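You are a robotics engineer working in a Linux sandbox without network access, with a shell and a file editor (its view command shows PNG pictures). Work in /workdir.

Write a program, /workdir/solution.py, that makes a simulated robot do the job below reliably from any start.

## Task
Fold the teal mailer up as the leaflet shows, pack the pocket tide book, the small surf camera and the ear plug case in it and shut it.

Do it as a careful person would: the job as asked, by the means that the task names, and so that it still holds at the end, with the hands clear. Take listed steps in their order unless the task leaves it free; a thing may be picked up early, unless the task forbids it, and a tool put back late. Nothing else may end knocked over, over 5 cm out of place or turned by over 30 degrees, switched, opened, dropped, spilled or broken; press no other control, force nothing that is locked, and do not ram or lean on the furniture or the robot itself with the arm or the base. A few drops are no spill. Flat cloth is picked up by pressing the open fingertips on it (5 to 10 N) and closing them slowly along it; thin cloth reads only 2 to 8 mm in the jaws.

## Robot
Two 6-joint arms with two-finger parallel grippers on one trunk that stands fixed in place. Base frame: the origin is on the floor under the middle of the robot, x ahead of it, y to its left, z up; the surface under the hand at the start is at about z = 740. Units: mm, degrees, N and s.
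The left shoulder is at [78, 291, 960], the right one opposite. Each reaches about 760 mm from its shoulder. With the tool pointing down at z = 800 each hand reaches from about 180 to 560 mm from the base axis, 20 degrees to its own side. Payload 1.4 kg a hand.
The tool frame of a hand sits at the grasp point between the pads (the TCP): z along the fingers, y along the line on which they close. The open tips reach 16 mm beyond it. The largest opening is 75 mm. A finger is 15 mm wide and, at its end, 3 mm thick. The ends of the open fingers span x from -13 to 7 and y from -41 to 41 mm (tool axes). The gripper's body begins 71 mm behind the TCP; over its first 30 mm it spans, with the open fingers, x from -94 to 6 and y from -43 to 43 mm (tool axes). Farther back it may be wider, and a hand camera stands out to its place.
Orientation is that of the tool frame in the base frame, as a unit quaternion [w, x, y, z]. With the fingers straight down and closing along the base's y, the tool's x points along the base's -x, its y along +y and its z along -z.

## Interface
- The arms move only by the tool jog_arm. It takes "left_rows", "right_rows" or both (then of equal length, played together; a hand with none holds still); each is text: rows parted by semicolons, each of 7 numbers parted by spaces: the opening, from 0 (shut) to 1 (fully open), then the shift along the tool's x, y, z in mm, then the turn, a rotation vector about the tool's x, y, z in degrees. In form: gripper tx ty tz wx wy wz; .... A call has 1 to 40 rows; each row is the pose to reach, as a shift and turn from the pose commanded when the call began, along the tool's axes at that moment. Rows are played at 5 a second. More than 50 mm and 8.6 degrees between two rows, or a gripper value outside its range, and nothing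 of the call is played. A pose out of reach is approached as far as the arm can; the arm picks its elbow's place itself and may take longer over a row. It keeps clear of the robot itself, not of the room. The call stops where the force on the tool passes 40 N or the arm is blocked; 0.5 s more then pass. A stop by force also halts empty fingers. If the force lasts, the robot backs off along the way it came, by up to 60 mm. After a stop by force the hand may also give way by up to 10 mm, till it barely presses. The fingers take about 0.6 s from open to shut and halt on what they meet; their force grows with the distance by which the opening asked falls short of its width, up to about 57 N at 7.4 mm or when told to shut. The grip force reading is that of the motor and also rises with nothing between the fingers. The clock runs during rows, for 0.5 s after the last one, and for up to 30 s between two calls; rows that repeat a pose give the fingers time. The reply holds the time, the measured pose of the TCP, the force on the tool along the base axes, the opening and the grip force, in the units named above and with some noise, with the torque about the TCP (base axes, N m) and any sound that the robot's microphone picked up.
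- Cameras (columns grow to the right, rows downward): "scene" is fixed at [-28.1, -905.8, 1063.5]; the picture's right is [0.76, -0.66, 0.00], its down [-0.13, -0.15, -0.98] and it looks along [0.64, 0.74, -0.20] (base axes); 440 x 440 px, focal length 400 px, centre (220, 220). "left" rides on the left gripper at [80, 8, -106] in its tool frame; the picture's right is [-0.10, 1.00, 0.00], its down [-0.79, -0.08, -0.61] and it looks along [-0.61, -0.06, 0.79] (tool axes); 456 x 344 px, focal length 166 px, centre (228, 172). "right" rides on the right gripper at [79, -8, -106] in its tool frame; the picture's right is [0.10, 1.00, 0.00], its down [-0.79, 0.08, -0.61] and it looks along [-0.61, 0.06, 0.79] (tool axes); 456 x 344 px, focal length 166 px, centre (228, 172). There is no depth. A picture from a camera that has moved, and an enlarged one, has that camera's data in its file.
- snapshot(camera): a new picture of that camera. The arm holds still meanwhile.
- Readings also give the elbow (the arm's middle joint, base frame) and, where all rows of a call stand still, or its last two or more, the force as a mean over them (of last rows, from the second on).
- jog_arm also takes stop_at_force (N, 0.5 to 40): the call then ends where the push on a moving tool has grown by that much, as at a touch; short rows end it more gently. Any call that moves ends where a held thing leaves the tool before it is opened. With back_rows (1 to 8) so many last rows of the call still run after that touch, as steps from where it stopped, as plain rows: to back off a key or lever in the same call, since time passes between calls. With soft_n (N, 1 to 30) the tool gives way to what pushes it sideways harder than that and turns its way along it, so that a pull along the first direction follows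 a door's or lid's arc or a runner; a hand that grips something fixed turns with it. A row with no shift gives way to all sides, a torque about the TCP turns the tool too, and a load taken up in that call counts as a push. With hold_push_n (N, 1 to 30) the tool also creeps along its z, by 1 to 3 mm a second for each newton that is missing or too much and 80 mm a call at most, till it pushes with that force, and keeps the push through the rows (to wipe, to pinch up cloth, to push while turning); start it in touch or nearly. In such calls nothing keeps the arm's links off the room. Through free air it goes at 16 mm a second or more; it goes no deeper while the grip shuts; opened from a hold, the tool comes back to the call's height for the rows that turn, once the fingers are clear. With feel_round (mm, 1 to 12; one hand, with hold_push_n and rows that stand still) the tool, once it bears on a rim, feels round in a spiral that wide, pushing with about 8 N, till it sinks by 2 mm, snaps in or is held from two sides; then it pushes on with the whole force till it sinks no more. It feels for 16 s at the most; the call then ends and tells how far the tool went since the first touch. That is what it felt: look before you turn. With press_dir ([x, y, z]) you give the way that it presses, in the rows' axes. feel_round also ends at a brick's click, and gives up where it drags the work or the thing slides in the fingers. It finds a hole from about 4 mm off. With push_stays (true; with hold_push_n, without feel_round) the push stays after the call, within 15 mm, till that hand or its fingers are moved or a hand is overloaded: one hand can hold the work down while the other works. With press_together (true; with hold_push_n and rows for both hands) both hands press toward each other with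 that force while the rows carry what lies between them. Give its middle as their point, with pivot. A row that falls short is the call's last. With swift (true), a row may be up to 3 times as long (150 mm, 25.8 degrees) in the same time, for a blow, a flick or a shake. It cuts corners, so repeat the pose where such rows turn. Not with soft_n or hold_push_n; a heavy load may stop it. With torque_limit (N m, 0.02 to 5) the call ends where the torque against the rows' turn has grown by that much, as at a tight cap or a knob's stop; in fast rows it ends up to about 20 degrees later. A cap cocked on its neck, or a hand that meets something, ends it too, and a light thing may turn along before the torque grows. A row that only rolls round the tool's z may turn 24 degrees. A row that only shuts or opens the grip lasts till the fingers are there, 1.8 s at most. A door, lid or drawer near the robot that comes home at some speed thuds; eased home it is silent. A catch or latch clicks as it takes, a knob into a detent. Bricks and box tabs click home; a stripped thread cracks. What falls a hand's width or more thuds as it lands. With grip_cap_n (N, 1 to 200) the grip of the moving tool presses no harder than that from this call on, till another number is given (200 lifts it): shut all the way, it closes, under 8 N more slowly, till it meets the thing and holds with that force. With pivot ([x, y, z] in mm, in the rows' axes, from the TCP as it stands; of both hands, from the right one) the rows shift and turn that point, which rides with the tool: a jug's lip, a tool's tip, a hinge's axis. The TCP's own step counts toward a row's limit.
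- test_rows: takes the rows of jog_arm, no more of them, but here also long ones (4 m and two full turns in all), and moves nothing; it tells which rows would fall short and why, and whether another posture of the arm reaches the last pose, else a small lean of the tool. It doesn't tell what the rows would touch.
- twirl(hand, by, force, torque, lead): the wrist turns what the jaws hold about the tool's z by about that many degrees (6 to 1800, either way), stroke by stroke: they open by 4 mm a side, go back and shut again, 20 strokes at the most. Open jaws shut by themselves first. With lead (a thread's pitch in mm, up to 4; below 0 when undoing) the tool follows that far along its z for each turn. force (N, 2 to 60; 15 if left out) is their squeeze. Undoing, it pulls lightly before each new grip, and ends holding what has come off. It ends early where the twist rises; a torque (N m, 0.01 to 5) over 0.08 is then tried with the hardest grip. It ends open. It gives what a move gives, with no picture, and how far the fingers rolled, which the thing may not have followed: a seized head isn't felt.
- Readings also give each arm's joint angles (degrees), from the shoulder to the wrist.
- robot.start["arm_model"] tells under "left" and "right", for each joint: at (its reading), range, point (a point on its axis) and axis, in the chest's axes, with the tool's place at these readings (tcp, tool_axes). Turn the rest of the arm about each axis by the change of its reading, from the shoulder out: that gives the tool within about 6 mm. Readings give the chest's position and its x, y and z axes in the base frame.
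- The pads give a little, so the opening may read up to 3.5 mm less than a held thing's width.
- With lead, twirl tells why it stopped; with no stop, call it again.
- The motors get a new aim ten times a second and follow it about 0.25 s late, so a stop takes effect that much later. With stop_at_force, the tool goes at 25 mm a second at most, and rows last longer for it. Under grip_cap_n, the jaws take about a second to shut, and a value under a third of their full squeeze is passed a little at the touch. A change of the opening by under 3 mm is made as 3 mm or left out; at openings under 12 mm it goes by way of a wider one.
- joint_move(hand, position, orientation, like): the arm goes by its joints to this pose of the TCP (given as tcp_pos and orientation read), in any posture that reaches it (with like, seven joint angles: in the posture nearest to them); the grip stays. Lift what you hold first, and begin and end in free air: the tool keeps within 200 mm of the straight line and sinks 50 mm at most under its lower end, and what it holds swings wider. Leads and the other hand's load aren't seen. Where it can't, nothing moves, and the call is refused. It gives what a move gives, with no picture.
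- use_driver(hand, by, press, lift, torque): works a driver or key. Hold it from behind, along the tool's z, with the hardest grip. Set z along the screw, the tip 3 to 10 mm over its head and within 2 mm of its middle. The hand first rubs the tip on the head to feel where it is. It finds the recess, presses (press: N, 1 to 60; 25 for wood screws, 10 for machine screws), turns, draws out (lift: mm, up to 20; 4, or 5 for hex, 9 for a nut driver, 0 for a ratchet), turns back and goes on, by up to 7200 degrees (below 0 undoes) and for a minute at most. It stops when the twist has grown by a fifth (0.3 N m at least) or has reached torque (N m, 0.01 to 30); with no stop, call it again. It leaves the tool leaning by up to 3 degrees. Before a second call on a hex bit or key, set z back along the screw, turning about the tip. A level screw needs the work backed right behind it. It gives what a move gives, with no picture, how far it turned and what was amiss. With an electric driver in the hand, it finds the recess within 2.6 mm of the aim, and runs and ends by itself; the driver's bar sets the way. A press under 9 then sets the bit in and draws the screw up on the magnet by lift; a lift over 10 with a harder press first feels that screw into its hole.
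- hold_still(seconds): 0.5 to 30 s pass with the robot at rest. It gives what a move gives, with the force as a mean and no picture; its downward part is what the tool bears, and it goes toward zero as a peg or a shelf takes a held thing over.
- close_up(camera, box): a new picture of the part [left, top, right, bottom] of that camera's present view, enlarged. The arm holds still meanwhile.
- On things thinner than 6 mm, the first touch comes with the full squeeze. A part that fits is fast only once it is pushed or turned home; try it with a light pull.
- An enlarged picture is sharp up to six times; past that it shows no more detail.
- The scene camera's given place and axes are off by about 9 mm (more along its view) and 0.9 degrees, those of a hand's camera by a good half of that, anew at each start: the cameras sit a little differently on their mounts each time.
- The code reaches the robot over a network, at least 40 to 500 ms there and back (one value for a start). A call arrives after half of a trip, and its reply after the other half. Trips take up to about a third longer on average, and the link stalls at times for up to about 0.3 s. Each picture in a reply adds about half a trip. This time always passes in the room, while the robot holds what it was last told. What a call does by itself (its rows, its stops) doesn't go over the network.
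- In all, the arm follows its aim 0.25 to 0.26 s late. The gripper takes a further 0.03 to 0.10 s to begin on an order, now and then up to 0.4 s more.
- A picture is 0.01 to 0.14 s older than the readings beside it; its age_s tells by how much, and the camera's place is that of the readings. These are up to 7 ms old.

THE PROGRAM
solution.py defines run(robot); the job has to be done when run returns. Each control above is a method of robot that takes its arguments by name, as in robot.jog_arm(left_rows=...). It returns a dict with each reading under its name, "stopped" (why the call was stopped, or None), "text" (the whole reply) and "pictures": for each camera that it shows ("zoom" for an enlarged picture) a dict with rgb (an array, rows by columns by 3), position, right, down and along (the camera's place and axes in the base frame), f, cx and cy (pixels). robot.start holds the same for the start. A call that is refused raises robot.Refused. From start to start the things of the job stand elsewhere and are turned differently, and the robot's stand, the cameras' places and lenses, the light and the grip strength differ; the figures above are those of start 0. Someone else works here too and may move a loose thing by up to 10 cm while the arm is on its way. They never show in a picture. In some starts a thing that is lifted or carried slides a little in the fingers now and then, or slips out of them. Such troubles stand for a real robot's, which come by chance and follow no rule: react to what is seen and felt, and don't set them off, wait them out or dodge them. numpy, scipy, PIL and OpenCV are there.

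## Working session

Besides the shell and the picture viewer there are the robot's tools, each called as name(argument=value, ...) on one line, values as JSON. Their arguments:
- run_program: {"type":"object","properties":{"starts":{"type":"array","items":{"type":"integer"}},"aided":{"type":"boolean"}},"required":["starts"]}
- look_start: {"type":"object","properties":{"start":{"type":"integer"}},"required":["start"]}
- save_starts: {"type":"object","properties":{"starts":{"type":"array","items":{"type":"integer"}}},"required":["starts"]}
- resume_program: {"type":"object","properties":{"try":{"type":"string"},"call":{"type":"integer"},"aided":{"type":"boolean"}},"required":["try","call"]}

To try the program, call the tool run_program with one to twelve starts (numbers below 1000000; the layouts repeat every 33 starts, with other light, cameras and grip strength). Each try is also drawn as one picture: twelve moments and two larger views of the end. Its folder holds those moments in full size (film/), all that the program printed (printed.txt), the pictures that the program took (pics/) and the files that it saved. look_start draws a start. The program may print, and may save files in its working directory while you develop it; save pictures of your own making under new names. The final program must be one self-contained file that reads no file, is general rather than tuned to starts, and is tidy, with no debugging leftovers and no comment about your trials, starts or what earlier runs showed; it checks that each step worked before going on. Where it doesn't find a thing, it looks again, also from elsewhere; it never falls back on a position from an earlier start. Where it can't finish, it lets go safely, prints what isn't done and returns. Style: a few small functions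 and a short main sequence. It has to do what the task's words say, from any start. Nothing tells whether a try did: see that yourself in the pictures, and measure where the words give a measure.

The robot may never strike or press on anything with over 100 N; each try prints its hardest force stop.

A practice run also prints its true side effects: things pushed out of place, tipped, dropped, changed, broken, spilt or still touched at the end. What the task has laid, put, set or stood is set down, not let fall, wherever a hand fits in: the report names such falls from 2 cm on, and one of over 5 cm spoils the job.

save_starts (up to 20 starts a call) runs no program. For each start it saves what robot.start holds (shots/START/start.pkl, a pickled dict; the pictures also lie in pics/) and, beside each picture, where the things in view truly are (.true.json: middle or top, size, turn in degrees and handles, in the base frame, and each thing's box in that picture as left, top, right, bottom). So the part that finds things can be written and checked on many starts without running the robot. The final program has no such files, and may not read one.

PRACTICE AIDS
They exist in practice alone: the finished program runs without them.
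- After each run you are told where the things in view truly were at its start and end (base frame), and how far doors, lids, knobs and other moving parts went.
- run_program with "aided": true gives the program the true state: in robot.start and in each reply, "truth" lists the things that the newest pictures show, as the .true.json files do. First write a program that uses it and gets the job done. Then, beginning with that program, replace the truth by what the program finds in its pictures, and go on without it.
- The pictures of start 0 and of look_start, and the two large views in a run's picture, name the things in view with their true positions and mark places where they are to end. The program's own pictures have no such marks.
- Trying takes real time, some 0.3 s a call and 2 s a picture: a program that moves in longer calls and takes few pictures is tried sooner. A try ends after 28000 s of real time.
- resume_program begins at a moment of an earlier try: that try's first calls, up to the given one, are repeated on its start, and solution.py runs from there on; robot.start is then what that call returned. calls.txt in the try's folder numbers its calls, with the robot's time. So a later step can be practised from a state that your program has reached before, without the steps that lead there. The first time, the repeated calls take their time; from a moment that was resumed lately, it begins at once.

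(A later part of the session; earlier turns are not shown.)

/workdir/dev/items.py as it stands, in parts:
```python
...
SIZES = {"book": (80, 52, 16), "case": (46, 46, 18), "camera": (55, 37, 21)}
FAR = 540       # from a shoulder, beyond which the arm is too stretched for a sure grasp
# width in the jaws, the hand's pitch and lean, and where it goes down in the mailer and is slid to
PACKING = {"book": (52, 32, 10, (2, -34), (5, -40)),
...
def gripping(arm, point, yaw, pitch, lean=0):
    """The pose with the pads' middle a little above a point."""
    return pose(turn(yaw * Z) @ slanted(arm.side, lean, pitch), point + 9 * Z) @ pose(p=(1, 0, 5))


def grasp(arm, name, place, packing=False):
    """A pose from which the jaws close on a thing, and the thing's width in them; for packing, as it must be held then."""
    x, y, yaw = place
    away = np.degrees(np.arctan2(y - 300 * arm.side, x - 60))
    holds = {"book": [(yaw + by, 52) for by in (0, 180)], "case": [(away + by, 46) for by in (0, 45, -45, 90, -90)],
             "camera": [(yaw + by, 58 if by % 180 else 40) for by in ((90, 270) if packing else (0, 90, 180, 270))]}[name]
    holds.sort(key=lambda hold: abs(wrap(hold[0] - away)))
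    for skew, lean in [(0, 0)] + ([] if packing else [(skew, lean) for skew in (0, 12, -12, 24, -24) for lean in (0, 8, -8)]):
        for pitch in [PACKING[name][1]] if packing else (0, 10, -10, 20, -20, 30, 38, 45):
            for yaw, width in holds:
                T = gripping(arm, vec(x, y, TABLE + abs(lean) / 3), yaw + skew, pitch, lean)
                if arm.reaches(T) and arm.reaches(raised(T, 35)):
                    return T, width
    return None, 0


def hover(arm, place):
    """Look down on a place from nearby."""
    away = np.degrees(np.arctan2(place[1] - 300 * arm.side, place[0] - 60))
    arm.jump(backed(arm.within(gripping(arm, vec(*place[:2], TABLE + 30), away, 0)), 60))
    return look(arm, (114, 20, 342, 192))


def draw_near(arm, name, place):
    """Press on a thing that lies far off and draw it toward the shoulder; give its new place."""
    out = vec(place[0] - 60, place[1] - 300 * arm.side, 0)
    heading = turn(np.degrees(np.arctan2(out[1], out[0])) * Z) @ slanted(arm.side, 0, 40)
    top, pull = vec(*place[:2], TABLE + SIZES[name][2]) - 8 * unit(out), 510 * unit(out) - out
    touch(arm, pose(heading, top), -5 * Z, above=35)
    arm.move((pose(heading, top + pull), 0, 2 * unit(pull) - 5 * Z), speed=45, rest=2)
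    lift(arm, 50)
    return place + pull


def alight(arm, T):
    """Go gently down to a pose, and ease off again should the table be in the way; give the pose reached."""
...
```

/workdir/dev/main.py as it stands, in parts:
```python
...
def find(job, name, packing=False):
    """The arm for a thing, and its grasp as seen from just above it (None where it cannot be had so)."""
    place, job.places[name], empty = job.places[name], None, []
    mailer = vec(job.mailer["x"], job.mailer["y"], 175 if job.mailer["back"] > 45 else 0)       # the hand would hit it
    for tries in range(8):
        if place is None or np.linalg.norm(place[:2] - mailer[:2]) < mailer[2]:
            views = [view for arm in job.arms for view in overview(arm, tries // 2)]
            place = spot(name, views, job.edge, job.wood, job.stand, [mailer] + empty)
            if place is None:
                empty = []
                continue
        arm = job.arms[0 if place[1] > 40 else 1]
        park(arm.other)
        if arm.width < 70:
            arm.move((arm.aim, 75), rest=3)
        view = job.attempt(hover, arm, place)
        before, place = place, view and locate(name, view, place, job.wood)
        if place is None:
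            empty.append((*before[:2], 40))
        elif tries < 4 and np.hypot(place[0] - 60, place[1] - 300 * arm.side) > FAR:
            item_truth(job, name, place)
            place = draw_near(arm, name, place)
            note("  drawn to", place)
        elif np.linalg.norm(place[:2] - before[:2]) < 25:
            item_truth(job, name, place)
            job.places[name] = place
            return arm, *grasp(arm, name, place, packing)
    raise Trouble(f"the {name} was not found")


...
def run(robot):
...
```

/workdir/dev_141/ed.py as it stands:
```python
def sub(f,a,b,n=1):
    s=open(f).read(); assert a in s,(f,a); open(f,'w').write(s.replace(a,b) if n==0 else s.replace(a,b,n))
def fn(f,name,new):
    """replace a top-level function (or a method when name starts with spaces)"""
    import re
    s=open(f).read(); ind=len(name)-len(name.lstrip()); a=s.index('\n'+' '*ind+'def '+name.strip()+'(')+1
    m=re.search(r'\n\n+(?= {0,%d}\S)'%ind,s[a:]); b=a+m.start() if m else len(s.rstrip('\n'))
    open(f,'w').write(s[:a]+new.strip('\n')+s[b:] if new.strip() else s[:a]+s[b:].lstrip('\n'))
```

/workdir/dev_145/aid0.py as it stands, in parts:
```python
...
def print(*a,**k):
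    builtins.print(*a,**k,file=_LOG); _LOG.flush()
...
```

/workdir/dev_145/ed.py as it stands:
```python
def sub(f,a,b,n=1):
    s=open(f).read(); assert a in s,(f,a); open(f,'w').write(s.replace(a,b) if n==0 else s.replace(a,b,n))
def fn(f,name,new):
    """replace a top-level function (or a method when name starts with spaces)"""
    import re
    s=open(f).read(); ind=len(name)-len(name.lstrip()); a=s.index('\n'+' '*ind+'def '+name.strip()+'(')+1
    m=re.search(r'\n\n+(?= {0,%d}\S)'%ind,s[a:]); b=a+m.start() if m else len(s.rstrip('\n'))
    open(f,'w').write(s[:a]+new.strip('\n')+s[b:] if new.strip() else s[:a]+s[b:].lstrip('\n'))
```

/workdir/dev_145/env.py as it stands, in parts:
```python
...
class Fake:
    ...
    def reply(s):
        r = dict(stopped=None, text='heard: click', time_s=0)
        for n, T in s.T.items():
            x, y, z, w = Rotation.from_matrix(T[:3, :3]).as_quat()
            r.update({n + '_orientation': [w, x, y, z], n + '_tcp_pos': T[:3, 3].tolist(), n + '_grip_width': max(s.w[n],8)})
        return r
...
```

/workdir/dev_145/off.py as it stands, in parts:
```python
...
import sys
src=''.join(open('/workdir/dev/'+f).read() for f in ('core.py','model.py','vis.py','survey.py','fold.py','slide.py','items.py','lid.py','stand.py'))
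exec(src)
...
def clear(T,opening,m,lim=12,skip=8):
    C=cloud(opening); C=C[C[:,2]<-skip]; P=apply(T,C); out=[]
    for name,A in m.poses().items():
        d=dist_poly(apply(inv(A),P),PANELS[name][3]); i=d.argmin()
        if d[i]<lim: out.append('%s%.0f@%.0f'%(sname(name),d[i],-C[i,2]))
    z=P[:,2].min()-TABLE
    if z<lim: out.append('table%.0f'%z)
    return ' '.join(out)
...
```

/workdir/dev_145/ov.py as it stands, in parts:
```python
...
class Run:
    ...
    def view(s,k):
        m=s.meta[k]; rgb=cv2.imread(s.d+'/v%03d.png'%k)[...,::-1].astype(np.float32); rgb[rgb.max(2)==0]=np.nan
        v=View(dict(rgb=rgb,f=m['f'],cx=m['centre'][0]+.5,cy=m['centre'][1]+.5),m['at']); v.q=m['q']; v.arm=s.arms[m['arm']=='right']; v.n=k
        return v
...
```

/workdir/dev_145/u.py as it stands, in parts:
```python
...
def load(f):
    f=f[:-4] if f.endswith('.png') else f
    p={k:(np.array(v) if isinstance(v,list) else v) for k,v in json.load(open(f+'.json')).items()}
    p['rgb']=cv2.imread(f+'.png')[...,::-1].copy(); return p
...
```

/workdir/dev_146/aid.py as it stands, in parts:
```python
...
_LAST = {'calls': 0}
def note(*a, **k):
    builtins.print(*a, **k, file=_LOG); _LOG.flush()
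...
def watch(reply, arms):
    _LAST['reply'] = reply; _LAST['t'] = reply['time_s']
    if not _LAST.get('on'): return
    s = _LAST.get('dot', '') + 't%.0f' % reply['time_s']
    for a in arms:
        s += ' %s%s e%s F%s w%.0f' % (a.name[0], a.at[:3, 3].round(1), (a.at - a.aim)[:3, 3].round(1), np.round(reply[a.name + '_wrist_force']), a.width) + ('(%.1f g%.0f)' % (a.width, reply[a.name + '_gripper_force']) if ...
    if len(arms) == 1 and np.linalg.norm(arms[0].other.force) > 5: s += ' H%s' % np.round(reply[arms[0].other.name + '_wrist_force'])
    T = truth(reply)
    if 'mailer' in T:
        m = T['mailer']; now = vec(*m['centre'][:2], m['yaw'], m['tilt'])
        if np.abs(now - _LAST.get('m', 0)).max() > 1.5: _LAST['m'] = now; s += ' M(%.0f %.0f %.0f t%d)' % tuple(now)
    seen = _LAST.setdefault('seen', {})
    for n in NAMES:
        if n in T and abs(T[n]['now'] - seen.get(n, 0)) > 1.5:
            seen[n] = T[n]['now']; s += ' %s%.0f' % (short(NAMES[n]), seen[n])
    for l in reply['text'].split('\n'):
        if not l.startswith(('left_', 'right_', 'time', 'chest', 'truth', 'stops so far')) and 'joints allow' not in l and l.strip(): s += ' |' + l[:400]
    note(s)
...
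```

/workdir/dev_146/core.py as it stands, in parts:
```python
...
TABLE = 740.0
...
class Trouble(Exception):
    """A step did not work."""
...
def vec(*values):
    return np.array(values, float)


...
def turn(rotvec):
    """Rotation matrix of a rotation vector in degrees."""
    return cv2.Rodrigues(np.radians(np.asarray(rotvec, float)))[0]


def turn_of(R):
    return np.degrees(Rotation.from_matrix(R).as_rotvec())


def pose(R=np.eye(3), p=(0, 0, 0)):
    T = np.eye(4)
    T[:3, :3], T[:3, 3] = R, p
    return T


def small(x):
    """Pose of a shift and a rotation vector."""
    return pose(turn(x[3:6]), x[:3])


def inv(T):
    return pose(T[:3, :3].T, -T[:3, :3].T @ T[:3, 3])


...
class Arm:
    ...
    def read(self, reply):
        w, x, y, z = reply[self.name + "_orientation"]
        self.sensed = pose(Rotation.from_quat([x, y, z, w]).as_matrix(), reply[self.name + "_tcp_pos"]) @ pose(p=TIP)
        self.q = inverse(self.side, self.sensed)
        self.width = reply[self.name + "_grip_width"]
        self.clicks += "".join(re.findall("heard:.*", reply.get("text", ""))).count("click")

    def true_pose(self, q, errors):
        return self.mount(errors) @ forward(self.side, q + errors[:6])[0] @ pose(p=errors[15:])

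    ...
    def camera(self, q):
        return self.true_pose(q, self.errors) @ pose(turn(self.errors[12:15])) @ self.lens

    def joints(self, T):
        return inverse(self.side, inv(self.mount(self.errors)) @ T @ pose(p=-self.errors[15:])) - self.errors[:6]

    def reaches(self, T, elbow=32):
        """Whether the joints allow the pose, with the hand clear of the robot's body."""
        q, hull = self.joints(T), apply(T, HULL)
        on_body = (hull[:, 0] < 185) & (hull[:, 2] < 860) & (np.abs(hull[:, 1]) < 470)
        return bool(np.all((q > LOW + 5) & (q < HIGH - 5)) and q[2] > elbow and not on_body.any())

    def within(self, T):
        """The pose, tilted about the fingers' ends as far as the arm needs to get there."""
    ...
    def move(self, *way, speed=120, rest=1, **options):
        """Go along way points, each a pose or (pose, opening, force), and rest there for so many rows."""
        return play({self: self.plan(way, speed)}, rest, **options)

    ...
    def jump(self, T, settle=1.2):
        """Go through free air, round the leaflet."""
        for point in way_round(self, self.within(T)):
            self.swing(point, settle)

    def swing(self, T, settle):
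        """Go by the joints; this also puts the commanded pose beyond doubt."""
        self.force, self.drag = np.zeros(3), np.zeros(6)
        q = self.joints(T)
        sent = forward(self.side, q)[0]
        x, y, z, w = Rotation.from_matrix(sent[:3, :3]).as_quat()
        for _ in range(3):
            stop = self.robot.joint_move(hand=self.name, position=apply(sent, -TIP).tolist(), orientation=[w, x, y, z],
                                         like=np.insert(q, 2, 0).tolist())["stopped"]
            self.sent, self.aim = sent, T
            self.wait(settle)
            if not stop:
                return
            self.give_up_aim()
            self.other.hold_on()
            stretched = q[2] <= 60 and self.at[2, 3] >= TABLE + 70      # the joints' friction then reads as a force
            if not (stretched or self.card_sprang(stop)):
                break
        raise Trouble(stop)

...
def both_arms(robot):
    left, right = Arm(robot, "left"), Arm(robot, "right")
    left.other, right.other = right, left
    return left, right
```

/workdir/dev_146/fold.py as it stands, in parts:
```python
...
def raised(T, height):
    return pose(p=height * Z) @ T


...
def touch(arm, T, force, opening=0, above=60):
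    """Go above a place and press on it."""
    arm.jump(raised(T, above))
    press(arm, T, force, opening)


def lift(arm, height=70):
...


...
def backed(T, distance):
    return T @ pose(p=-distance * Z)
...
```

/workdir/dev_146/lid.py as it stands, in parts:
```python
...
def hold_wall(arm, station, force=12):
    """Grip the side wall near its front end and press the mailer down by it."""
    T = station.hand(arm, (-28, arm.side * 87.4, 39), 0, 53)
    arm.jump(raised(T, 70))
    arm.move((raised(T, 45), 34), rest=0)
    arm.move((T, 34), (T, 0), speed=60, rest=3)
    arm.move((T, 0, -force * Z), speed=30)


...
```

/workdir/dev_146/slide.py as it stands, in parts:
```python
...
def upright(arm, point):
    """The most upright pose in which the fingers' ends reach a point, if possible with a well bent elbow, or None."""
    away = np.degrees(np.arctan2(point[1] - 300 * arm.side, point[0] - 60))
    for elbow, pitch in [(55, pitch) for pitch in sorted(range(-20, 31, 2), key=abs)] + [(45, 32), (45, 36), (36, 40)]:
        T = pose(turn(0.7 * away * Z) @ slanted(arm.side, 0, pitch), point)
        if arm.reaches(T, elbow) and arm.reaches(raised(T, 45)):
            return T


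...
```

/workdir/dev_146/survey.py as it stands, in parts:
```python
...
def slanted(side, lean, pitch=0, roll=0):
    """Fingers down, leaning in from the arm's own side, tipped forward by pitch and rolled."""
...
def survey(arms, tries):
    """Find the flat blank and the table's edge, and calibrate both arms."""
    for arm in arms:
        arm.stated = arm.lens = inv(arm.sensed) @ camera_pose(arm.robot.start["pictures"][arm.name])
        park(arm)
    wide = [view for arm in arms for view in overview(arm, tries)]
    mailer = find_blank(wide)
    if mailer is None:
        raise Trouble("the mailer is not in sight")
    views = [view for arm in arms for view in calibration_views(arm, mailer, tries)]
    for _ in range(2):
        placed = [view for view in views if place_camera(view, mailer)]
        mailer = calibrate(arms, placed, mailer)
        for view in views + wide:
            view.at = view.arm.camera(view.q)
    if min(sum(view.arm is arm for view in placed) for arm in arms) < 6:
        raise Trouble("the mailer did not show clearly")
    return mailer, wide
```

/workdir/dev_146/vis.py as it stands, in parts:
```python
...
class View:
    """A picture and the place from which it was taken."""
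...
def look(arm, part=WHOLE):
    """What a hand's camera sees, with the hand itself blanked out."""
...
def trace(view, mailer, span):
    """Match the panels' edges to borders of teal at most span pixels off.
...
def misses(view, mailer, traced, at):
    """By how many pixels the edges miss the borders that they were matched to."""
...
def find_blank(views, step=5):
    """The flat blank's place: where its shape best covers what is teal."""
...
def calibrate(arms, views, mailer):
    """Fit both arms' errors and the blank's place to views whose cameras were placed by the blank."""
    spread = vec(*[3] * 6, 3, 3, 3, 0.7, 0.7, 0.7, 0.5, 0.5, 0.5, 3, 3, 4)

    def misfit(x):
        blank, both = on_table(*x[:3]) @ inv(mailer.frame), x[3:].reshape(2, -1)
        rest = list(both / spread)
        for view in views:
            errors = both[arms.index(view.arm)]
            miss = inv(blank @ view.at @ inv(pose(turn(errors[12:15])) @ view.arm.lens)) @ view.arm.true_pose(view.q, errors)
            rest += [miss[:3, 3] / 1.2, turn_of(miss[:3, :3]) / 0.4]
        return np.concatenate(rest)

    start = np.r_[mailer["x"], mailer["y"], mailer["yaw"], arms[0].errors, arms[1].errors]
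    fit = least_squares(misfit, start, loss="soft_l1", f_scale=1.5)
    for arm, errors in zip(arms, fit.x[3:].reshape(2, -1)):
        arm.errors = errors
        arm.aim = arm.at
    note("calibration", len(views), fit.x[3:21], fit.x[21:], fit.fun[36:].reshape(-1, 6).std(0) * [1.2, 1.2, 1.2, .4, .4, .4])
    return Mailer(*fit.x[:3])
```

```bash
cd /workdir/dev; cat > replay.py <<'EOF'
"""replays the pictures of a final run through the dev build's vision. usage: replay.py DEVDIR RUNDIR"""
import sys, os, pickle, json, glob, numpy as np, cv2
dev, rundir_ = sys.argv[1:3]; N = rundir_.split('start')[1]
start = pickle.load(open('/workdir/shots/%s/start.pkl' % N, 'rb'))
os.makedirs('/tmp/replay', exist_ok=True); os.chdir('/tmp/replay')
exec('\n'.join(open('/workdir/%s/%s.py' % (dev, n)).read() for n in 'core model vis survey aid fold slide items lid stand main'.split()))
files = sorted(glob.glob('/workdir/runs/%s/pics/*.png' % rundir_), key=lambda f: int(os.path.basename(f).split('_')[0]))
files = [f for f in files if not os.path.basename(f).startswith('000')]
class End(BaseException): pass
class Fake:
    Refused = RuntimeError
    def __init__(s):
        s.T = {n: pose(Rotation.from_quat(np.roll(start[n + '_orientation'], -1)).as_matrix(), start[n + '_tcp_pos']) for n in ('left', 'right')}; s.w = {'left': 75, 'right': 75}; s.t = 0
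        s.start = start
    def reply(s, pics={}):
        r = dict(stopped=None, text='heard: click', time_s=s.t, pictures=pics)
        for n, T in s.T.items():
            x, y, z, w = Rotation.from_matrix(T[:3, :3]).as_quat()
            r.update({n + '_orientation': [w, x, y, z], n + '_tcp_pos': T[:3, 3].tolist(), n + '_grip_width': s.w[n], n + '_wrist_force': [0, 0, 0], n + '_gripper_force': 0})
        return r
    def jog_arm(s, **k):
        for n in s.T:
            if n + '_rows' in k:
                rows = np.array([[float(v) for v in r.split()] for r in k[n + '_rows'].split(';')])
                s.T[n] = s.T[n] @ small(rows[-1, 1:]); s.w[n] = rows[-1, 0] * 75; s.t += len(rows) / 5
        return s.reply()
    def joint_move(s, hand, position, orientation, like):
        s.T[hand] = pose(Rotation.from_quat(orientation[1:] + orientation[:1]).as_matrix(), position); s.t += 2; return s.reply()
    def hold_still(s, **k): return s.reply()
    def pic(s, key):
        if not files: raise End
        f = files.pop(0)
        if not f.endswith(key + '.png'): builtins.print('out of step at', f); raise End
        j = json.load(open(f[:-3] + 'json')); j['rgb'] = cv2.imread(f)[..., ::-1]; _LAST['file'] = os.path.basename(f)
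        return s.reply({key: j})
    def snapshot(s, camera): return s.pic(camera)
    def close_up(s, **k): return s.pic('zoom')
def take(arm, name, T, width): arm.jump(raised(T, 30)); arm.taken_at = T
_compare = compare
def compare(job, views, fit):
    note('   at', _LAST['file'], 'v', [v.n for v in views], 'shift', *[(v.at - v.arm.camera(v.q))[:3, 3] for v in views]); return _compare(job, views, fit)
if len(sys.argv) > 3: exec(open(sys.argv[3]).read())
try: run(Fake())
except End: pass
EOF
cat > /tmp/x.py <<'EOF'
def lock_wall(arm, station): raise End
_raise_side, _n = raise_side, [0]
def raise_side(arm, station):
    _n[0] += arm.side < 0
    if arm.side < 0 and _n[0] == 1: raise Trouble('40 N')
EOF
sleep 3; time OMP_NUM_THREADS=1 python3 replay.py dev_146 146_start525 /tmp/x.py; grep -v "^\.\|touch" /tmp/replay/log.txt | cut -c1-250; grep calib /workdir/runs/148_start525/log.txt | cut -c1-260
```

```text
sight [-1.6 -6.8  0.6] [ 0.   0.5 -0.  -0.5]
sight [-6.9  4.6 -3.5] [-0.1  0.8  0.1 -0.8]
calibration 14 [-0.5  0.7 -0.7  3.   1.8  1.1  0.2 -0.6 -2.1 -0.2 -0.2  0.  -0.6 -0.2 -0.   3.2 -0.3 -5. ] [  1.8  -3.5  11.5  -5.3   0.    1.5  -0.2   0.6   0.3  -1.2  -1.8   0.1   0.5   1.2   0.   -6.6 -25.8 -16.8] [ 6.3  8.2 23.2  1.1  1.8  1.4]
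calibration 16 [ 0.5  0.7 -0.6  3.   1.8  1.   0.   0.4 -2.4 -0.2 -0.2 -0.  -0.6 -0.2 -0.   3.1 -0.3 -5.1] [ 0.9 -0.9  3.8  0.4  2.5  1.2 -0.  -0.4 -2.2  0.1 -0.8  0.   0.4  0.2  0.   0.4 -5.6 -6.9] [ 7.9  8.7 22.   1.   1.9  1.3]
  stand [ 714.  -109.   -20.6] 0.30
  spot book 0.61
  spot case 0.79
  spot camera 0.61
edge 212 wood [240.1 171.5  98.7] spots [556. 416.] [553. 266.] [ 253. -220.]
OK finding the mailer t58
  located book [  1.1 555.1 405.   71.2]
OK setting the book aside t73
  located case [  0.8 563.4 275.1 140.3]
OK setting the case aside t87
  located camera [   1.6  249.  -211.9  107.3]
OK setting the camera aside t104
OK making room beside the leaflet t104
   at 197_right.png v [27, 28] shift [0.3 2.  1.3] [-0.3 -2.  -0.8]
 see (473 98 152)
stroke [473.2  98.3 151.9] [405.  135.  101.9]
   at 223_right.png v [29, 30] shift [0.2 3.4 1.3] [-0.2 -3.4 -0.2]
 see (402 113 129)
stroke [401.7 113.1 128.7] [405.  135.    4.8]
   at 249_right.png v [31, 32] shift [-0.8  2.8  0.1] [ 0.8 -2.8 -1.4]
 see (407 121 11)
stroke [406.7 121.3  10.7] [400.  80.  -0.]
   at 273_right.png v [33, 34] shift [0.3 1.2 0.2] [-0.3 -1.2  1. ]
 see (400 80 -1)
OK placing the blank t219
   at 305_zoom.png v [35, 36] shift [-0.2 -0.3 -2.5] [ 0.2  0.4 -1.8]
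 see (397 73 -0) fr21
OK loosening the front wall t257
   at 341_zoom.png v [37, 38] shift [0.  0.4 0.6] [-0.  -0.3 -2.2]
 see (398 73 -1) ba87
OK raising the back wall t305
   at 373_zoom.png v [39, 40] shift [0.7 0.7 0. ] [-0.7 -0.6 -1.2]
 see (401 100 7) fr83 ba80
OK raising the front wall t341
   at 392_zoom.png v [41, 42] shift [ 0.2 -1.2 -0.8] [-0.2  1.2 -3.4]
 see (430 101 -90)
OK turning the mailer t365
   at 451_zoom.png v [43, 44, 45, 46] shift [-3.4 -1.2  0.7] [-0.5 -2.3  1.4] [-2.9  0.5 -2.1] [ 6.9  3.  -0.7]
 see (428 100 -90) Lfe80 Lbe91 fr84 ba85
AGAIN folding the left ears
   at 503_zoom.png v [47, 48, 49, 50] shift [-3.3 -0.1  0.7] [ 0.3 -4.3  1.3] [-3.6  1.6 -2.8] [ 6.6  2.8 -1.1]
 see (429 100 -91) Lfe98 Lbe92 fr84 ba86
OK folding the left ears t486
   at 557_zoom.png v [51, 52, 53, 54] shift [-3.4 -1.1  0.7] [-1.  -3.6  2.1] [-2.4 -0.3 -2.4] [ 6.9  5.  -1.2]
 see (436 106 -88) Rfe67 Rbe8 fr84 ba85
AGAIN folding the right ears
   at 614_zoom.png v [55, 56, 57, 58] shift [-2.8 -0.4  1.1] [-0.3 -2.7  2.4] [-3.7  0.1 -1.8] [ 6.8  3.1 -1.1]
 see (445 112 -82) Rfe82 Rbe102 fr84 ba86
AGAIN folding the right ears
   at 634_zoom.png v [59, 60] shift [ 0.  -0.7  1.3] [-0.   0.7 -1. ]
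 see (434 107 -90)
   at 673_zoom.png v [61, 62, 63, 64] shift [-3.3 -1.1  0.5] [-0.1 -3.8  2.1] [-3.6  0.6 -2.2] [ 6.9  4.3 -0.8]
 see (439 112 -84) Rfe82 Rbe102 fr84 ba84
OK folding the right ears t687
   at 712_zoom.png v [65, 66] shift [-0.   0.   0.3] [nan nan nan]
 see (451 120 -79) Lo-1 ba86
AGAIN raising the left outer wall
   at 722_zoom.png v [67, 68] shift [ -3.7 -32.9  -0.4] [ 3.8 33.1 -2.3]
 see (445 148 -79)
AGAIN raising the left outer wall
   at 741_zoom.png v [69, 70] shift [ 0.3 -0.7  1.1] [-0.3  0.7 -1. ]
 see (433 106 -90)
   at 772_zoom.png v [71, 72] shift [-0.5 -1.2  0.1] [ 0.5  1.2 -1.8]
 see (432 105 -90) Lo33 ba83
OK raising the left outer wall t766
TROUBLE facing 40 N
AGAIN raising the right outer wall
   at 799_zoom.png v [73, 74] shift [ 0.6 -1.3 -0.6] [-0.6  1.3 -2.7]
 see (433 106 -90) Ro-1 ba84
   at 841_zoom.png v [75, 76] shift [-0.3 -1.8 -0.8] [ 0.4  1.8 -2.8]
 see (434 107 -89) Ro-1 ba84
AGAIN raising the right outer wall
   at 869_zoom.png v [77, 78] shift [-0.5 -1.3 -1.7] [ 0.5  1.4 -4.3]
 see (436 112 -87) Ro32 ba85
OK raising the right outer wall t824
calibration 13 [ 0.1  0.7 -0.6  3.   1.8  1.   0.1  0.3 -2.4 -0.3 -0.2 -0.  -0.6 -0.2 -0.   2.9 -0.3 -5. ] [ 1.   0.2 -0.6  3.6  3.7  0.7 -0.1 -0.3 -2.6  0.4  0.1  0.1  0.  -0.4  0.1  1.  -1.5 -1.4] [1.3 1.1 0.8 0.3 0.1 0.2]
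calibration 18 [ 0.5  0.6 -0.6  3.   1.8  1.   0.   0.2 -2.5 -0.2 -0.2 -0.  -0.6 -0.2 -0.   2.9 -0.3 -5.1] [ 0.8  0.1 -0.2  3.7  3.5  0.9 -0.  -0.2 -3.1  0.2 -0.2  0.   0.1 -0.6  0.   1.8 -0.5 -1.1] [1.3 1.4 1.1 0.3 0.2 0.3]<string>:560: RuntimeWarning: invalid value encountered in cast

real	1m18.524s
user	1m17.611s
sys	0m0.361s
```

```bash
cd /workdir; for f in runs/1*/log.txt runs/09*/log.txt; do grep "^calibration" $f | head -2 | awk -v f=$f '{n=$2; s=$0; sub(/.*\[/,"",s); printf "%s %s [%s ", (NR==1?f:""), n, s} END{if(NR)print ""}'; done > /tmp/cal.txt; wc -l /tmp/cal.txt; python3 - <<'EOF'
import re
rows=[]
for l in open('/tmp/cal.txt'):
    g=re.findall(r'(\d+) \[([^\]]*)\]',l)
    if len(g)<2: continue
    rows.append((max(map(float,g[1][1].split()[:3])),max(map(float,g[0][1].split()[:3])),l.split()[0][5:-8],g[0][0],g[1][0]))
for r in sorted(rows)[::-1][:10]: print(r)
print([r for r in rows if r[1]>3 or int(r[3])<15 or int(r[4])<17])
EOF
cd dev; cat > /tmp/y.py <<'EOF'
_cal = calibrate
def calibrate(arms, views, mailer):
    m = _cal(arms, views, mailer)
    for v in views:
        miss = inv(m.frame @ inv(mailer.frame) @ v.at) @ v.arm.camera(v.q)
        note('  view', v.n, v.arm.name, miss[:3, 3], turn_of(miss[:3, :3]))
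    return m
_pc = place_camera
def place_camera(view, mailer):
    before = view.at; ok = _pc(view, mailer); tr = trace(view, mailer, 3); d = inv(before) @ view.at
    if view.arm.side < 0: note('  place', view.n, ok, d[:3, 3], turn_of(d[:3, :3]), np.sum(tr[3] > 0.2), np.sum(tr[3] < -0.5), '%.2f' % np.mean(np.abs(misses(view, mailer, tr, view.at)) < 1))
    return ok
def wood_colour(v): raise End
EOF
OMP_NUM_THREADS=1 python3 replay.py dev_146 146_start525 /tmp/y.py; grep -v "^\.\|touch\|left" /tmp/replay/log.txt | cut -c1-120
```

```text
112 /tmp/cal.txt
(3.3, 1.9, '140_start455', '16', '16')
(2.2, 2.3, '109_start26', '16', '16')
(2.1, 2.1, '132_start234', '18', '18')
(2.0, 2.2, '140_start405', '18', '18')
(2.0, 2.0, '120_start48', '16', '18')
(2.0, 1.9, '105_start13', '18', '18')
(1.9, 2.1, '092_start55', '17', '18')
(1.9, 2.0, '109_start13', '18', '18')
(1.9, 1.9, '131_start204', '18', '18')
(1.9, 1.9, '124_start69', '18', '18')
[(1.4, 1.6, '105_start20', '12', '18'), (2.2, 2.3, '109_start26', '16', '16'), (1.6, 1.5, '111_start29', '12', '14'), (1.1, 1.1, '115_start104', '15', '15'), (1.9, 1.8, '115_start62', '13', '13'), (1.4, 1.5, '122_start53', '14', '18'), (1.4, 1.5, '132_start227', '13', '15'), (1.6, 1.1, '135_start305', '4', '18'), (1.3, 13.3, '135_start325', '17', '17'), (1.7, 1.7, '135_start326', '13', '14'), (3.3, 1.9, '140_start455', '16', '16'), (1.6, 1.2, '144_start305', '4', '18'), (1.2, 0.9, '144_start338', '3', '18'), (1.5, 1.2, '144_start536', '9', '18'), (1.4, 1.3, '148_start525', '13', '18')]
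sight [-1.6 -6.8  0.6] [ 0.   0.5 -0.  -0.5]
sight [-6.9  4.6 -3.5] [-0.1  0.8  0.1 -0.8]
  place 15 False [0. 0. 0.] [-0.  0. -0.] 4 108 0.50
  place 16 False [0. 0. 0.] [-0. -0. -0.] 7 24 0.71
  place 17 False [0. 0. 0.] [ 0. -0.  0.] 9 78 0.78
  place 18 True [ -9.9 -18.7 -26.8] [3.9 0.7 1.8] 164 1 0.90
  place 19 True [-10.9 -11.8 -27.9] [ 3.6 -1.5  2.4] 169 6 0.91
  place 20 True [-20.5   1.4 -20. ] [ 3.5 -2.5  0.6] 136 5 0.83
  place 21 True [ -85.    76.4 -114.9] [ 9.   4.3 -1.3] 121 8 0.68
  place 22 False [0. 0. 0.] [-0.  0.  0.] 0 51 nan
  place 23 True [-30.3 -10.2 -12.3] [ 2.6 -2.5 -2.2] 191 7 0.82
calibration 14 [-0.5  0.7 -0.7  3.   1.8  1.1  0.2 -0.6 -2.1 -0.2 -0.2  0.  -0.6 -0.2 -0.   3.2 -0.3 -5. ] [  1.8  -3.5 
  view 18 right [-2.4  9.6  9.2] [-0.1 -0.6 -0.6]
  view 19 right [ 4.8  5.  -7. ] [-0.   1.1 -0.9]
  view 20 right [ -8.3 -14.9 -12.1] [ 0.1  0.4 -0. ]
  view 21 right [ 46.3 -64.9  75.5] [-6.5 -6.8  1.5]
  view 23 right [-1.9  0.7 -0.5] [0.6 0.8 0.9]
  place 15 True [20.5 11.8  6.7] [-1.8 -0.9 -1.4] 199 4 0.76
  place 16 False [ 72.5 -35.8  -6.2] [-6.8 -5.7 -1.4] 76 26 0.75
  place 17 True [-2.3  7.4 18. ] [-0.  -0.6 -0.8] 168 3 0.68
  place 18 True [ 2.4 -9.5 -9.3] [0.1 0.6 0.6] 165 1 0.90
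  place 19 True [-4.9 -5.2  6.9] [ 0.  -1.1  0.9] 169 6 0.91
  place 20 True [ 8.4 15.9 14.3] [ 0.1 -0.3 -0.1] 145 7 0.79
  place 21 True [-37.6  66.2 -42.8] [ 5.7  5.4 -1. ] 107 6 0.74
  place 22 False [0. 0. 0.] [-0.  0. -0.] 7 52 0.14
  place 23 True [ 1.8 -1.1  0.4] [-0.7 -0.8 -0.9] 191 7 0.82
calibration 16 [ 0.5  0.7 -0.6  3.   1.8  1.   0.   0.4 -2.4 -0.2 -0.2 -0.  -0.6 -0.2 -0.   3.1 -0.3 -5.1] [ 0.9 -0.9  3
  view 15 right [-5.3 -0.1  0.8] [0.8 0.4 0.3]
  view 17 right [ 1.4 -2.2 -4.7] [-0.2  0.3  0.2]
  view 18 right [-2.2  1.3  1.6] [-0.  -0.1 -0.6]
  view 19 right [-0.9  2.  -2.3] [ 0.1  0.6 -0.5]
  view 20 right [-1.5 -4.2 -6. ] [ 0.  -0.2  0. ]
  view 21 right [ 50.  -46.8  93.4] [-7.3 -7.   1.3]
  view 23 right [0.9 2.8 3.6] [0.3 0.2 0.3]
numpy/_core/fromnumeric.py:3860: RuntimeWarning: Mean of empty slice.
  return _methods._mean(a, axis=axis, dtype=dtype,
numpy/_core/_methods.py:144: RuntimeWarning: invalid value encountered in scalar divide
  ret = ret.dtype.type(ret / rcount)
```

```bash
cd /workdir/dev; nproc; cat off.py | head -20; cat > e38.py <<'EOF'
from ed import *
sub('vis.py','''    """Fit both arms' errors and the blank's place to views whose cameras were placed by the blank."""
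''','''    """Fit both arms' errors and the blank's place to views whose cameras were placed by the blank.

    A view that the others contradict was matched to the wrong edges, and is taken off the list."""
''')
sub('vis.py','''    fit = least_squares(misfit, start, loss="soft_l1", f_scale=1.5)
    for arm, errors''','''    while True:
        fit = least_squares(misfit, start, loss="soft_l1", f_scale=1.5)
        off = np.linalg.norm(fit.fun[2 * len(spread):].reshape(-1, 6), axis=1)
        if off.max(initial=0) < 9:
            break
        note("  dropped", views[off.argmax()].n, off.max())
        del views[off.argmax()]
    note("  worst", np.sort(off)[-3:])
    for arm, errors''')
sub('survey.py','''    for _ in range(2):
        placed''','''    for _ in range(3):
        placed''')
EOF
python3 e38.py; cat > /tmp/y.py <<'EOF'
def wood_colour(v): raise End
EOF
OMP_NUM_THREADS=1 python3 replay.py dev 146_start525 /tmp/y.py 2>/dev/null; grep -v "^\.\|touch\|left" /tmp/replay/log.txt | cut -c1-260
cat > t60.py <<'EOF'
import sys,pickle,os,numpy as np
os.makedirs('/tmp/t60',exist_ok=True); os.chdir('/tmp/t60')
start=pickle.load(open('/workdir/shots/18/start.pkl','rb'))
exec('\n'.join(open('/workdir/dev/%s.py'%n).read() for n in 'core model vis survey aid fold'.split()))
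LOG=[]
def note(*a): LOG.append(a)
def one(n):
    d='/workdir/runs/'+n; meta,_=pickle.load(open(d+'/data.pkl','rb')); st=pickle.load(open(d+'/stage01.pkl','rb'))
    class R: pass
    R.start=start; arms=both_arms(R); old=both_arms(R)
    for a,o,c in zip(arms,old,st['cal']): a.lens=o.lens=c[1]; o.errors=c[0]
    vs=[]
    for k in range(24):
        m=meta[k]; rgb=cv2.imread(d+'/v%03d.png'%k)[...,::-1].astype(np.float32); rgb[rgb.max(2)==0]=np.nan
        v=View(dict(rgb=rgb,f=m['f'],cx=m['centre'][0]+.5,cy=m['centre'][1]+.5),m['at']); v.q=m['q']; v.arm=arms[m['arm']=='right']; v.n=k; vs.append(v)
    mailer=find_blank(vs[:6]); views=vs[6:]; LOG.clear(); counts=[]
    for _ in range(3):
        placed=[v for v in views if place_camera(v,mailer)]
        mailer=calibrate(arms,placed,mailer); counts.append([sum(v.arm is a for v in placed) for a in arms])
        for v in vs: v.at=v.arm.camera(v.q)
    diff=[np.linalg.norm((a.true_pose(o.joints(T),a.errors)-T)[:3,3]) for a,o in zip(arms,old) for T in [pose(slanted(a.side,50,10),(440,100+90*a.side,770))]]
    return '%s %s dropped %s worst %s moved %s'%(n,counts,[(x[1],round(x[2])) for x in LOG if x[0]=='  dropped'],[x[1] for x in LOG if x[0]=='  worst'][-1],np.round(diff,1))
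from multiprocessing import Pool
with Pool(int(sys.argv[1])) as p:
    for r in p.imap(one,sys.argv[2:]): builtins.print(r,flush=True)
EOF
time OMP_NUM_THREADS=1 timeout 500 python3 t60.py $(nproc) 140_start455 109_start26 132_start234 140_start405 120_start48 111_start29 115_start62 135_start305 135_start325 135_start326 144_start338 132_start227 131_start204 124_start69 148_start525 147_start583 2>&1 | grep -v Warn
```

```text
2
"""offline helpers: fake arms, clearance of hand vs mailer, drawing"""
import sys
src=''.join(open('/workdir/dev/'+f).read() for f in ('core.py','model.py','vis.py','survey.py','fold.py','slide.py','items.py','lid.py','stand.py'))
exec(src)
np.set_printoptions(precision=1, suppress=True, linewidth=200)
def note(*a): pass
def watch(*a): pass
class FakeRobot:
    start={s+k:v for s,y in (('left',150),('right',-150)) for k,v in (('_orientation',[0,0,1,0]),('_tcp_pos',[300,y,950]),('_grip_width',75))}
def fake(): return both_arms(FakeRobot())
def hand_parts(opening):
    parts=[]
    prof=[(0,-5,2.5),(30,-32,8),(45,-46,14),(60,-68,20),(78,-92,26)]
    for s in (1,-1):
        for (z0,x0,t0),(z1,x1,t1) in zip(prof,prof[1:]):
            parts.append(np.array([(x,s*(opening/2+y),-z) for z,xx,t in ((z0,x0,t0),(z1,x1,t1)) for x in (4.5,xx) for y in (0,min(t,max(43-opening/2,5+t/3)))]))
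    parts.append(np.array([(x,y,-z) for z in (80,190) for x in (4,-96) for y in (-43,43)],float))
    parts.append(np.array([(x,y,-z) for z in (105,150) for x in (4,100) for y in (-25,25)],float))
    return parts
def cloud(opening):
sight [-1.6 -6.8  0.6] [ 0.   0.5 -0.  -0.5]
sight [-6.9  4.6 -3.5] [-0.1  0.8  0.1 -0.8]
  dropped 21 81.59944009360251
  worst [2.2 2.6 2.9]
calibration 13 [ 0.1  0.7 -0.7  3.   1.8  1.   0.1  0.1 -2.3 -0.2 -0.2 -0.  -0.6 -0.2 -0.   3.1 -0.4 -5.1] [ 1.   0.4 -0.7  3.6  3.7  0.7 -0.1 -0.1 -2.5  0.4  0.1  0.1  0.1 -0.3  0.   0.9 -1.5 -1.8] [1.3 1.2 0.7 0.3 0.1 0.2]
  worst [2.8 2.9 3. ]
calibration 18 [ 0.5  0.7 -0.7  3.   1.8  1.   0.   0.1 -2.3 -0.2 -0.2 -0.  -0.6 -0.2 -0.   3.2 -0.3 -5.1] [ 0.7  0.2 -0.3  3.8  3.4  0.9 -0.  -0.1 -3.7  0.2 -0.3  0.   0.2 -0.5  0.   1.7 -0.6 -1.1] [1.3 1.3 1.  0.3 0.2 0.2]
  worst [2.7 2.8 3. ]
calibration 18 [ 0.5  0.7 -0.7  3.   1.8  1.   0.   0.1 -2.3 -0.2 -0.2 -0.  -0.6 -0.2 -0.   3.2 -0.3 -5.1] [ 0.7  0.1 -0.2  3.7  3.4  0.9 -0.  -0.1 -4.2  0.2 -0.3  0.   0.2 -0.5  0.   1.6 -0.5 -1.3] [1.3 1.2 1.  0.3 0.2 0.3]
140_start455 [[7, 9], [7, 8], [7, 8]] dropped [(21, 10), (21, 10)] worst [3.7 4.2 4.5] moved [4.  7.3]
109_start26 [[7, 9], [7, 9], [7, 9]] dropped [] worst [3.4 3.9 5.4] moved [0.3 0.7]
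132_start234 [[9, 9], [9, 9], [9, 9]] dropped [] worst [3.7 4.2 4.4] moved [0.  0.1]
140_start405 [[9, 9], [9, 9], [9, 9]] dropped [] worst [3.  3.1 4.1] moved [0.1 0.1]
120_start48 [[8, 8], [9, 9], [9, 9]] dropped [] worst [3.2 5.3 6.2] moved [0.4 0.5]
111_start29 [[6, 6], [7, 7], [7, 7]] dropped [] worst [3.2 4.9 5.4] moved [0.3 0.1]
115_start62 [[6, 7], [6, 7], [6, 7]] dropped [] worst [3.7 4.3 5.3] moved [0.2 0.2]
135_start305 [[1, 3], [9, 9], [9, 9]] dropped [] worst [3.7 3.8 4.1] moved [0.1 0.1]
135_start325 [[8, 8], [8, 9], [8, 9]] dropped [(21, 69)] worst [2.6 2.8 3.1] moved [0.1 0.1]
135_start326 [[6, 7], [7, 7], [7, 7]] dropped [] worst [3.5 4.2 5. ] moved [0.3 0.1]
144_start338 [[0, 3], [9, 9], [9, 9]] dropped [] worst [2.7 2.8 3.2] moved [0.1 0.1]
132_start227 [[6, 7], [7, 8], [6, 8]] dropped [] worst [2.9 3.4 4.3] moved [2.8 2.6]
131_start204 [[9, 9], [9, 9], [9, 9]] dropped [] worst [4.1 4.3 5.7] moved [0.1 0. ]
124_start69 [[9, 9], [9, 9], [9, 9]] dropped [] worst [3.3 3.8 4.1] moved [0. 0.]
148_start525 [[9, 4], [9, 9], [9, 9]] dropped [] worst [2.9 2.9 3.1] moved [0.  0.1]
147_start583 [[9, 8], [9, 9], [9, 9]] dropped [] worst [3.3 3.4 4.3] moved [0.1 0. ]
real	1m53.144s
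user	3m29.848s
sys	0m0.697s
```

```bash
cd /workdir/dev; python3 - <<'EOF'
from ed import *
sub('survey.py','for arm in arms) < 6:','for arm in arms) < 6 - tries // 2:')
EOF
cd /workdir
awk '$2>1130 && $2<1400{printf "%s:%s:%s ", $1,$2,substr($4,1,2)}' runs/146_start589/calls.txt; echo; grep -h "blocked" runs/1[2-4]*/log.txt | cut -c1-220 | head -20; grep -l "blocked" runs/1[2-4]*/log.txt runs/1[2-4]*/printed.txt; grep -l "fell short" runs/1[3-4]*/log.txt runs/1[3-4]*/printed.txt
```

```text
599:1130.1:jo 600:1130.4:cl 601:1132.7:jo 602:1134.2:jo 603:1135.5:ho 604:1137.5:jo 605:1139.2:jo 606:1141.2:ho 607:1141.4:cl 608:1143.4:jo 609:1144.7:ho 610:1146.0:jo 611:1148.6:jo 612:1150.2:jo 613:1153.0:jo 614:1153.9:jo 615:1155.1:jo 616:1159.5:jo 617:1161.5:jo 618:1163.7:jo 619:1165.7:jo 620:1167.0:jo 621:1169.4:jo 622:1171.2:jo 623:1173.1:ho 624:1173.4:cl 625:1175.0:jo 626:1176.2:ho 627:1178.0:jo 628:1179.9:ho 629:1180.2:cl 630:1182.0:jo 631:1183.3:ho 632:1185.3:jo 633:1186.6:ho 634:1189.7:jo 635:1190.1:cl 636:1192.4:jo 637:1194.0:jo 638:1195.2:ho 639:1197.2:jo 640:1198.4:jo 641:1200.4:ho 642:1200.7:cl 643:1202.2:jo 644:1203.5:ho 645:1204.8:jo 646:1207.4:jo 647:1208.8:jo 648:1211.0:jo 649:1212.1:jo 650:1213.3:jo 651:1219.1:jo 652:1221.0:jo 653:1222.8:jo 654:1224.6:jo 655:1225.9:jo 656:1228.5:jo 657:1230.1:jo 658:1231.4:ho 659:1232.8:jo 660:1234.8:ho 661:1235.0:cl 662:1236.7:jo 663:1237.9:ho 664:1239.7:jo 665:1241.7:ho 666:1241.9:cl 667:1243.8:jo 668:1245.1:ho 669:1247.1:jo 670:1248.4:ho 671:1251.6:jo 672:1251.8:cl 673:1254.1:jo 674:1255.7:jo 675:1256.9:ho 676:1258.5:jo 677:1260.5:ho 678:1261.7:jo 679:1264.7:jo 680:1267.0:jo 681:1268.8:jo 682:1270.3:jo 683:1271.3:jo 684:1273.1:jo 685:1275.3:jo 686:1276.7:jo 687:1278.0:ho 688:1279.7:jo 689:1280.7:jo 690:1282.0:ho 691:1283.7:jo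 692:1284.7:jo 693:1286.0:ho 694:1287.7:jo 695:1288.7:jo 696:1290.0:ho 697:1291.4:jo 698:1293.3:ho 699:1293.6:cl 700:1295.2:jo 701:1296.4:ho 702:1298.2:jo 703:1300.1:ho 704:1300.4:cl 705:1302.2:jo 706:1303.5:ho 707:1307.3:jo 708:1309.2:ho 709:1310.4:jo 710:1313.0:jo 711:1314.7:jo 712:1316.1:jo 713:1318.1:ho 714:1320.0:jo 715:1321.8:jo 716:1328.2:jo 717:1329.5:jo 718:1330.7:jo 719:1331.9:jo 720:1333.0:jo 721:1341.8:ho 722:1345.6:jo 723:1347.5:jo 724:1348.7:ho 725:1350.3:jo 726:1351.9:jo 727:1353.4:jo 728:1355.0:jo 729:1356.9:ho 730:1357.2:cl 731:1358.8:jo 732:1360.0:ho 733:1361.8:jo 734:1363.7:ho 735:1364.0:cl 736:1365.8:jo 737:1367.1:ho 738:1371.0:jo 739:1373.0:ho 740:1374.1:jo 741:1377.1:jo 742:1379.4:jo 743:1381.2:jo 744:1382.7:jo 745:1383.8:jo 746:1385.5:jo 747:1387.5:jo 748:1389.0:jo 749:1390.2:ho 750:1392.0:jo 751:1393.0:jo 752:1394.2:ho 753:1396.0:jo 754:1396.9:jo 755:1398.2:ho 
.t1321 l[428.7 188.9 785.2] e[0. 0. 0.] F[1. 0. 4.] w9(8.9 g54) |stopped in row 5 (left hand): the arm was blocked; the commanded pose is now the measured one
TROUBLE facing stopped in row 5 (left hand): the arm was blocked; the commanded pose is now the measured one
.t523 r[ 455.5 -103.   788. ] e[0. 0. 0.] F[0. 0. 0.] w0 |the right forearm leant on something, up to 11 N |stopped in row 4 (right hand): the arm was blocked; the commanded pose is now the measured one
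TROUBLE raise_front stopped in row 4 (right hand): the arm was blocked; the commanded pose is now the measured one
runs/135_start327/log.txt
runs/139_start427/log.txt
runs/133_start309/printed.txt
runs/141_start466/printed.txt
runs/146_start589/printed.txt
runs/146_start525/printed.txt
runs/146_start578/printed.txt
```

```bash
cd /workdir; grep -B6 -A8 "the arm was blocked" runs/135_start327/log.txt | cut -c1-200 | head -24; cat runs/133_start309/printed.txt runs/141_start466/printed.txt | cut -c1-140; echo; grep -h -A3 "w34" runs/148_start525/log.txt runs/144_start*/log.txt | grep -A3 " l\[.*w34" | grep "w[89]\|w1[0-2]" | cut -c1-140 | head -24
```

```text
 see (446 103 -93) err(-1 -2 -0) li1/2 tu78/76
OK folding the tuck flap t1310
.stage 19 1310.5
.t1316 l[425.6 188.7 853.9] e[ 3.1 -1.3  4.9] F[-1. -0.  2.] w34
.t1317 l[421.1 192.  821.3] e[-1.4  2.  -2.7] F[-1.  0.  3.] w34
.t1319 l[428.2 188.8 784.7] e[ 5.7 -1.2  5.7] F[0. 0. 3.] w9(8.9 g54)
.t1321 l[428.7 188.9 785.2] e[0. 0. 0.] F[1. 0. 4.] w9(8.9 g54) |stopped in row 5 (left hand): the arm was blocked; the commanded pose is now the measured one
TROUBLE facing stopped in row 5 (left hand): the arm was blocked; the commanded pose is now the measured one
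AGAIN folding the lid's right wing
.t1323 l[428.6 188.7 785.1] e[-0.1 -0.1 -0.1] F[0. 1. 1.] w9(8.9 g54)
.t1324 l[428.  188.8 784.5] e[-0.5  0.1 -0.6] F[ 2. -0.  3.] w23
.t1325 l[415.5 188.6 790. ] e[-2.7 -0.9 -1.5] F[ 4. -1. -3.] w23 M(453 105 -91 t0)
.t1327 l[389.5 191.8 842.1] e[-3.4  1.1 -4.2] F[ 4. -0. -1.] w23
.t1329 l[372.1 194.4 912.4] e[-1.4  1.2 -1.7] F[ 2.  0. -2.] w23
.t1332 l[269.1 380.  973.6] e[-0.9  0.  -1.4] F[-1. -1. -2.] w23
.t1333 r[ 273.2 -382.   974.4] e[ 0.   0.1 -0. ] F[ 0.  1. -0.] w36
Trouble: stopped in row 5 (right hand): the arm was blocked; the commanded pose is now the measured one
Step not achieved at attempt 1: raising the front wall
Step not achieved at attempt 1: folding the lid's right wing
The mailer is folded, packed and shut.
Step not achieved at attempt 1: raising the front wall
Trouble: stopped in row 5 (left hand): the arm was blocked; the commanded pose is now the measured one
Step not achieved at attempt 1: folding the tuck flap
The mailer is folded, packed and shut.

.t1431 l[430.6 185.4 784.1] e[ 6.1 -1.6  5.1] F[ 1. -1.  3.] w9(8.9 g54)
.t1433 l[425.8 185.7 778.8] e[ 1.4 -1.3 -0.2] F[ 2. -1. 12.] w9(8.9 g54)
.t1498 l[428.4 184.9 784.4] e[ 5.  -1.4  5.4] F[1. 0. 4.] w9(8.9 g54)
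.t1499 l[422.9 186.2 778.5] e[-0.5 -0.1 -0.5] F[ 1. -1. 16.] w9(8.9 g54)
 see (444 98 -94) err(-0 -3 -1) li-1/-0 tu81/79 Rw95/94
.t1575 l[495.6 208.1 860.7] e[-7.  -2.8  5.2] F[ 9.  3. -1.] w0 H[ 0.  0. 16.] Lw10
```

```bash
cd /workdir/dev; cat > e39.py <<'EOF'
from ed import *
sub('core.py','''    def reaches(self, T, elbow=32):''','''    def polar(self, place):
        """The direction and the distance of a place from the shoulder, seen from above."""
        x, y = place[0] - 60, place[1] - 300 * self.side
        return np.degrees(np.arctan2(y, x)), np.hypot(x, y)

    def reaches(self, T, elbow=32):''')
sub('slide.py','''    away = np.degrees(np.arctan2(point[1] - 300 * arm.side, point[0] - 60))
''','''    away = arm.polar(point)[0]
''')
sub('items.py','''    away = np.degrees(np.arctan2(y - 300 * arm.side, x - 60))
''','''    away = arm.polar(place)[0]
''')
fn('items.py','hover','''
def hover(arm, place):
    """Look down on a place from nearby."""
    away, distance = arm.polar(place)
    point = vec(*place[:2], TABLE + 30) - max(distance - 630, 0) * turn(away * Z) @ X
    arm.jump(backed(arm.within(gripping(arm, point, away, 0)), 60))
    return look(arm, (114, 20, 342, 192))
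''')
fn('items.py','draw_near','''
def draw_near(arm, name, place):
    """Press on a thing that lies far off and draw it toward the shoulder; give its new place."""
    away, distance = arm.polar(place)
    out = turn(away * Z) @ X
    T = pose(turn(away * Z) @ slanted(arm.side, 0, 40), vec(*place[:2], TABLE + SIZES[name][2]) - 8 * out)
    arm.move((arm.aim, 0), rest=3)
    touch(arm, T, -5 * Z, above=45)
    arm.move((pose(p=(510 - distance) * out) @ T, 0, -2 * out - 5 * Z), speed=45, rest=2)
    lift(arm, 50)
    return place + (510 - distance) * out
''')
sub('items.py','''FAR = 540       # from a shoulder, beyond which the arm is too stretched for a sure grasp
''','')
sub('main.py','''        elif tries < 4 and np.hypot(place[0] - 60, place[1] - 300 * arm.side) > FAR:
''','''        elif tries < 5 and arm.polar(place)[1] > 560:       # the arm would be too stretched for a sure grasp
''')
sub('lid.py','''    arm.move((T, 0, -force * Z), speed=30)
''','''    for _ in range(2):      # the firm hold can read as a blocked arm
        if not arm.move((T, 0, -force * Z), speed=30, may_stop=True)["stopped"]:
            break
''')
EOF
python3 e39.py; grep -n "arctan2" stand.py main.py; ./mk.sh 'until="making room"'
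```

```text
main.py:133:    hand = np.degrees(np.arctan2(T[1, 1], T[0, 1])) - 90
```

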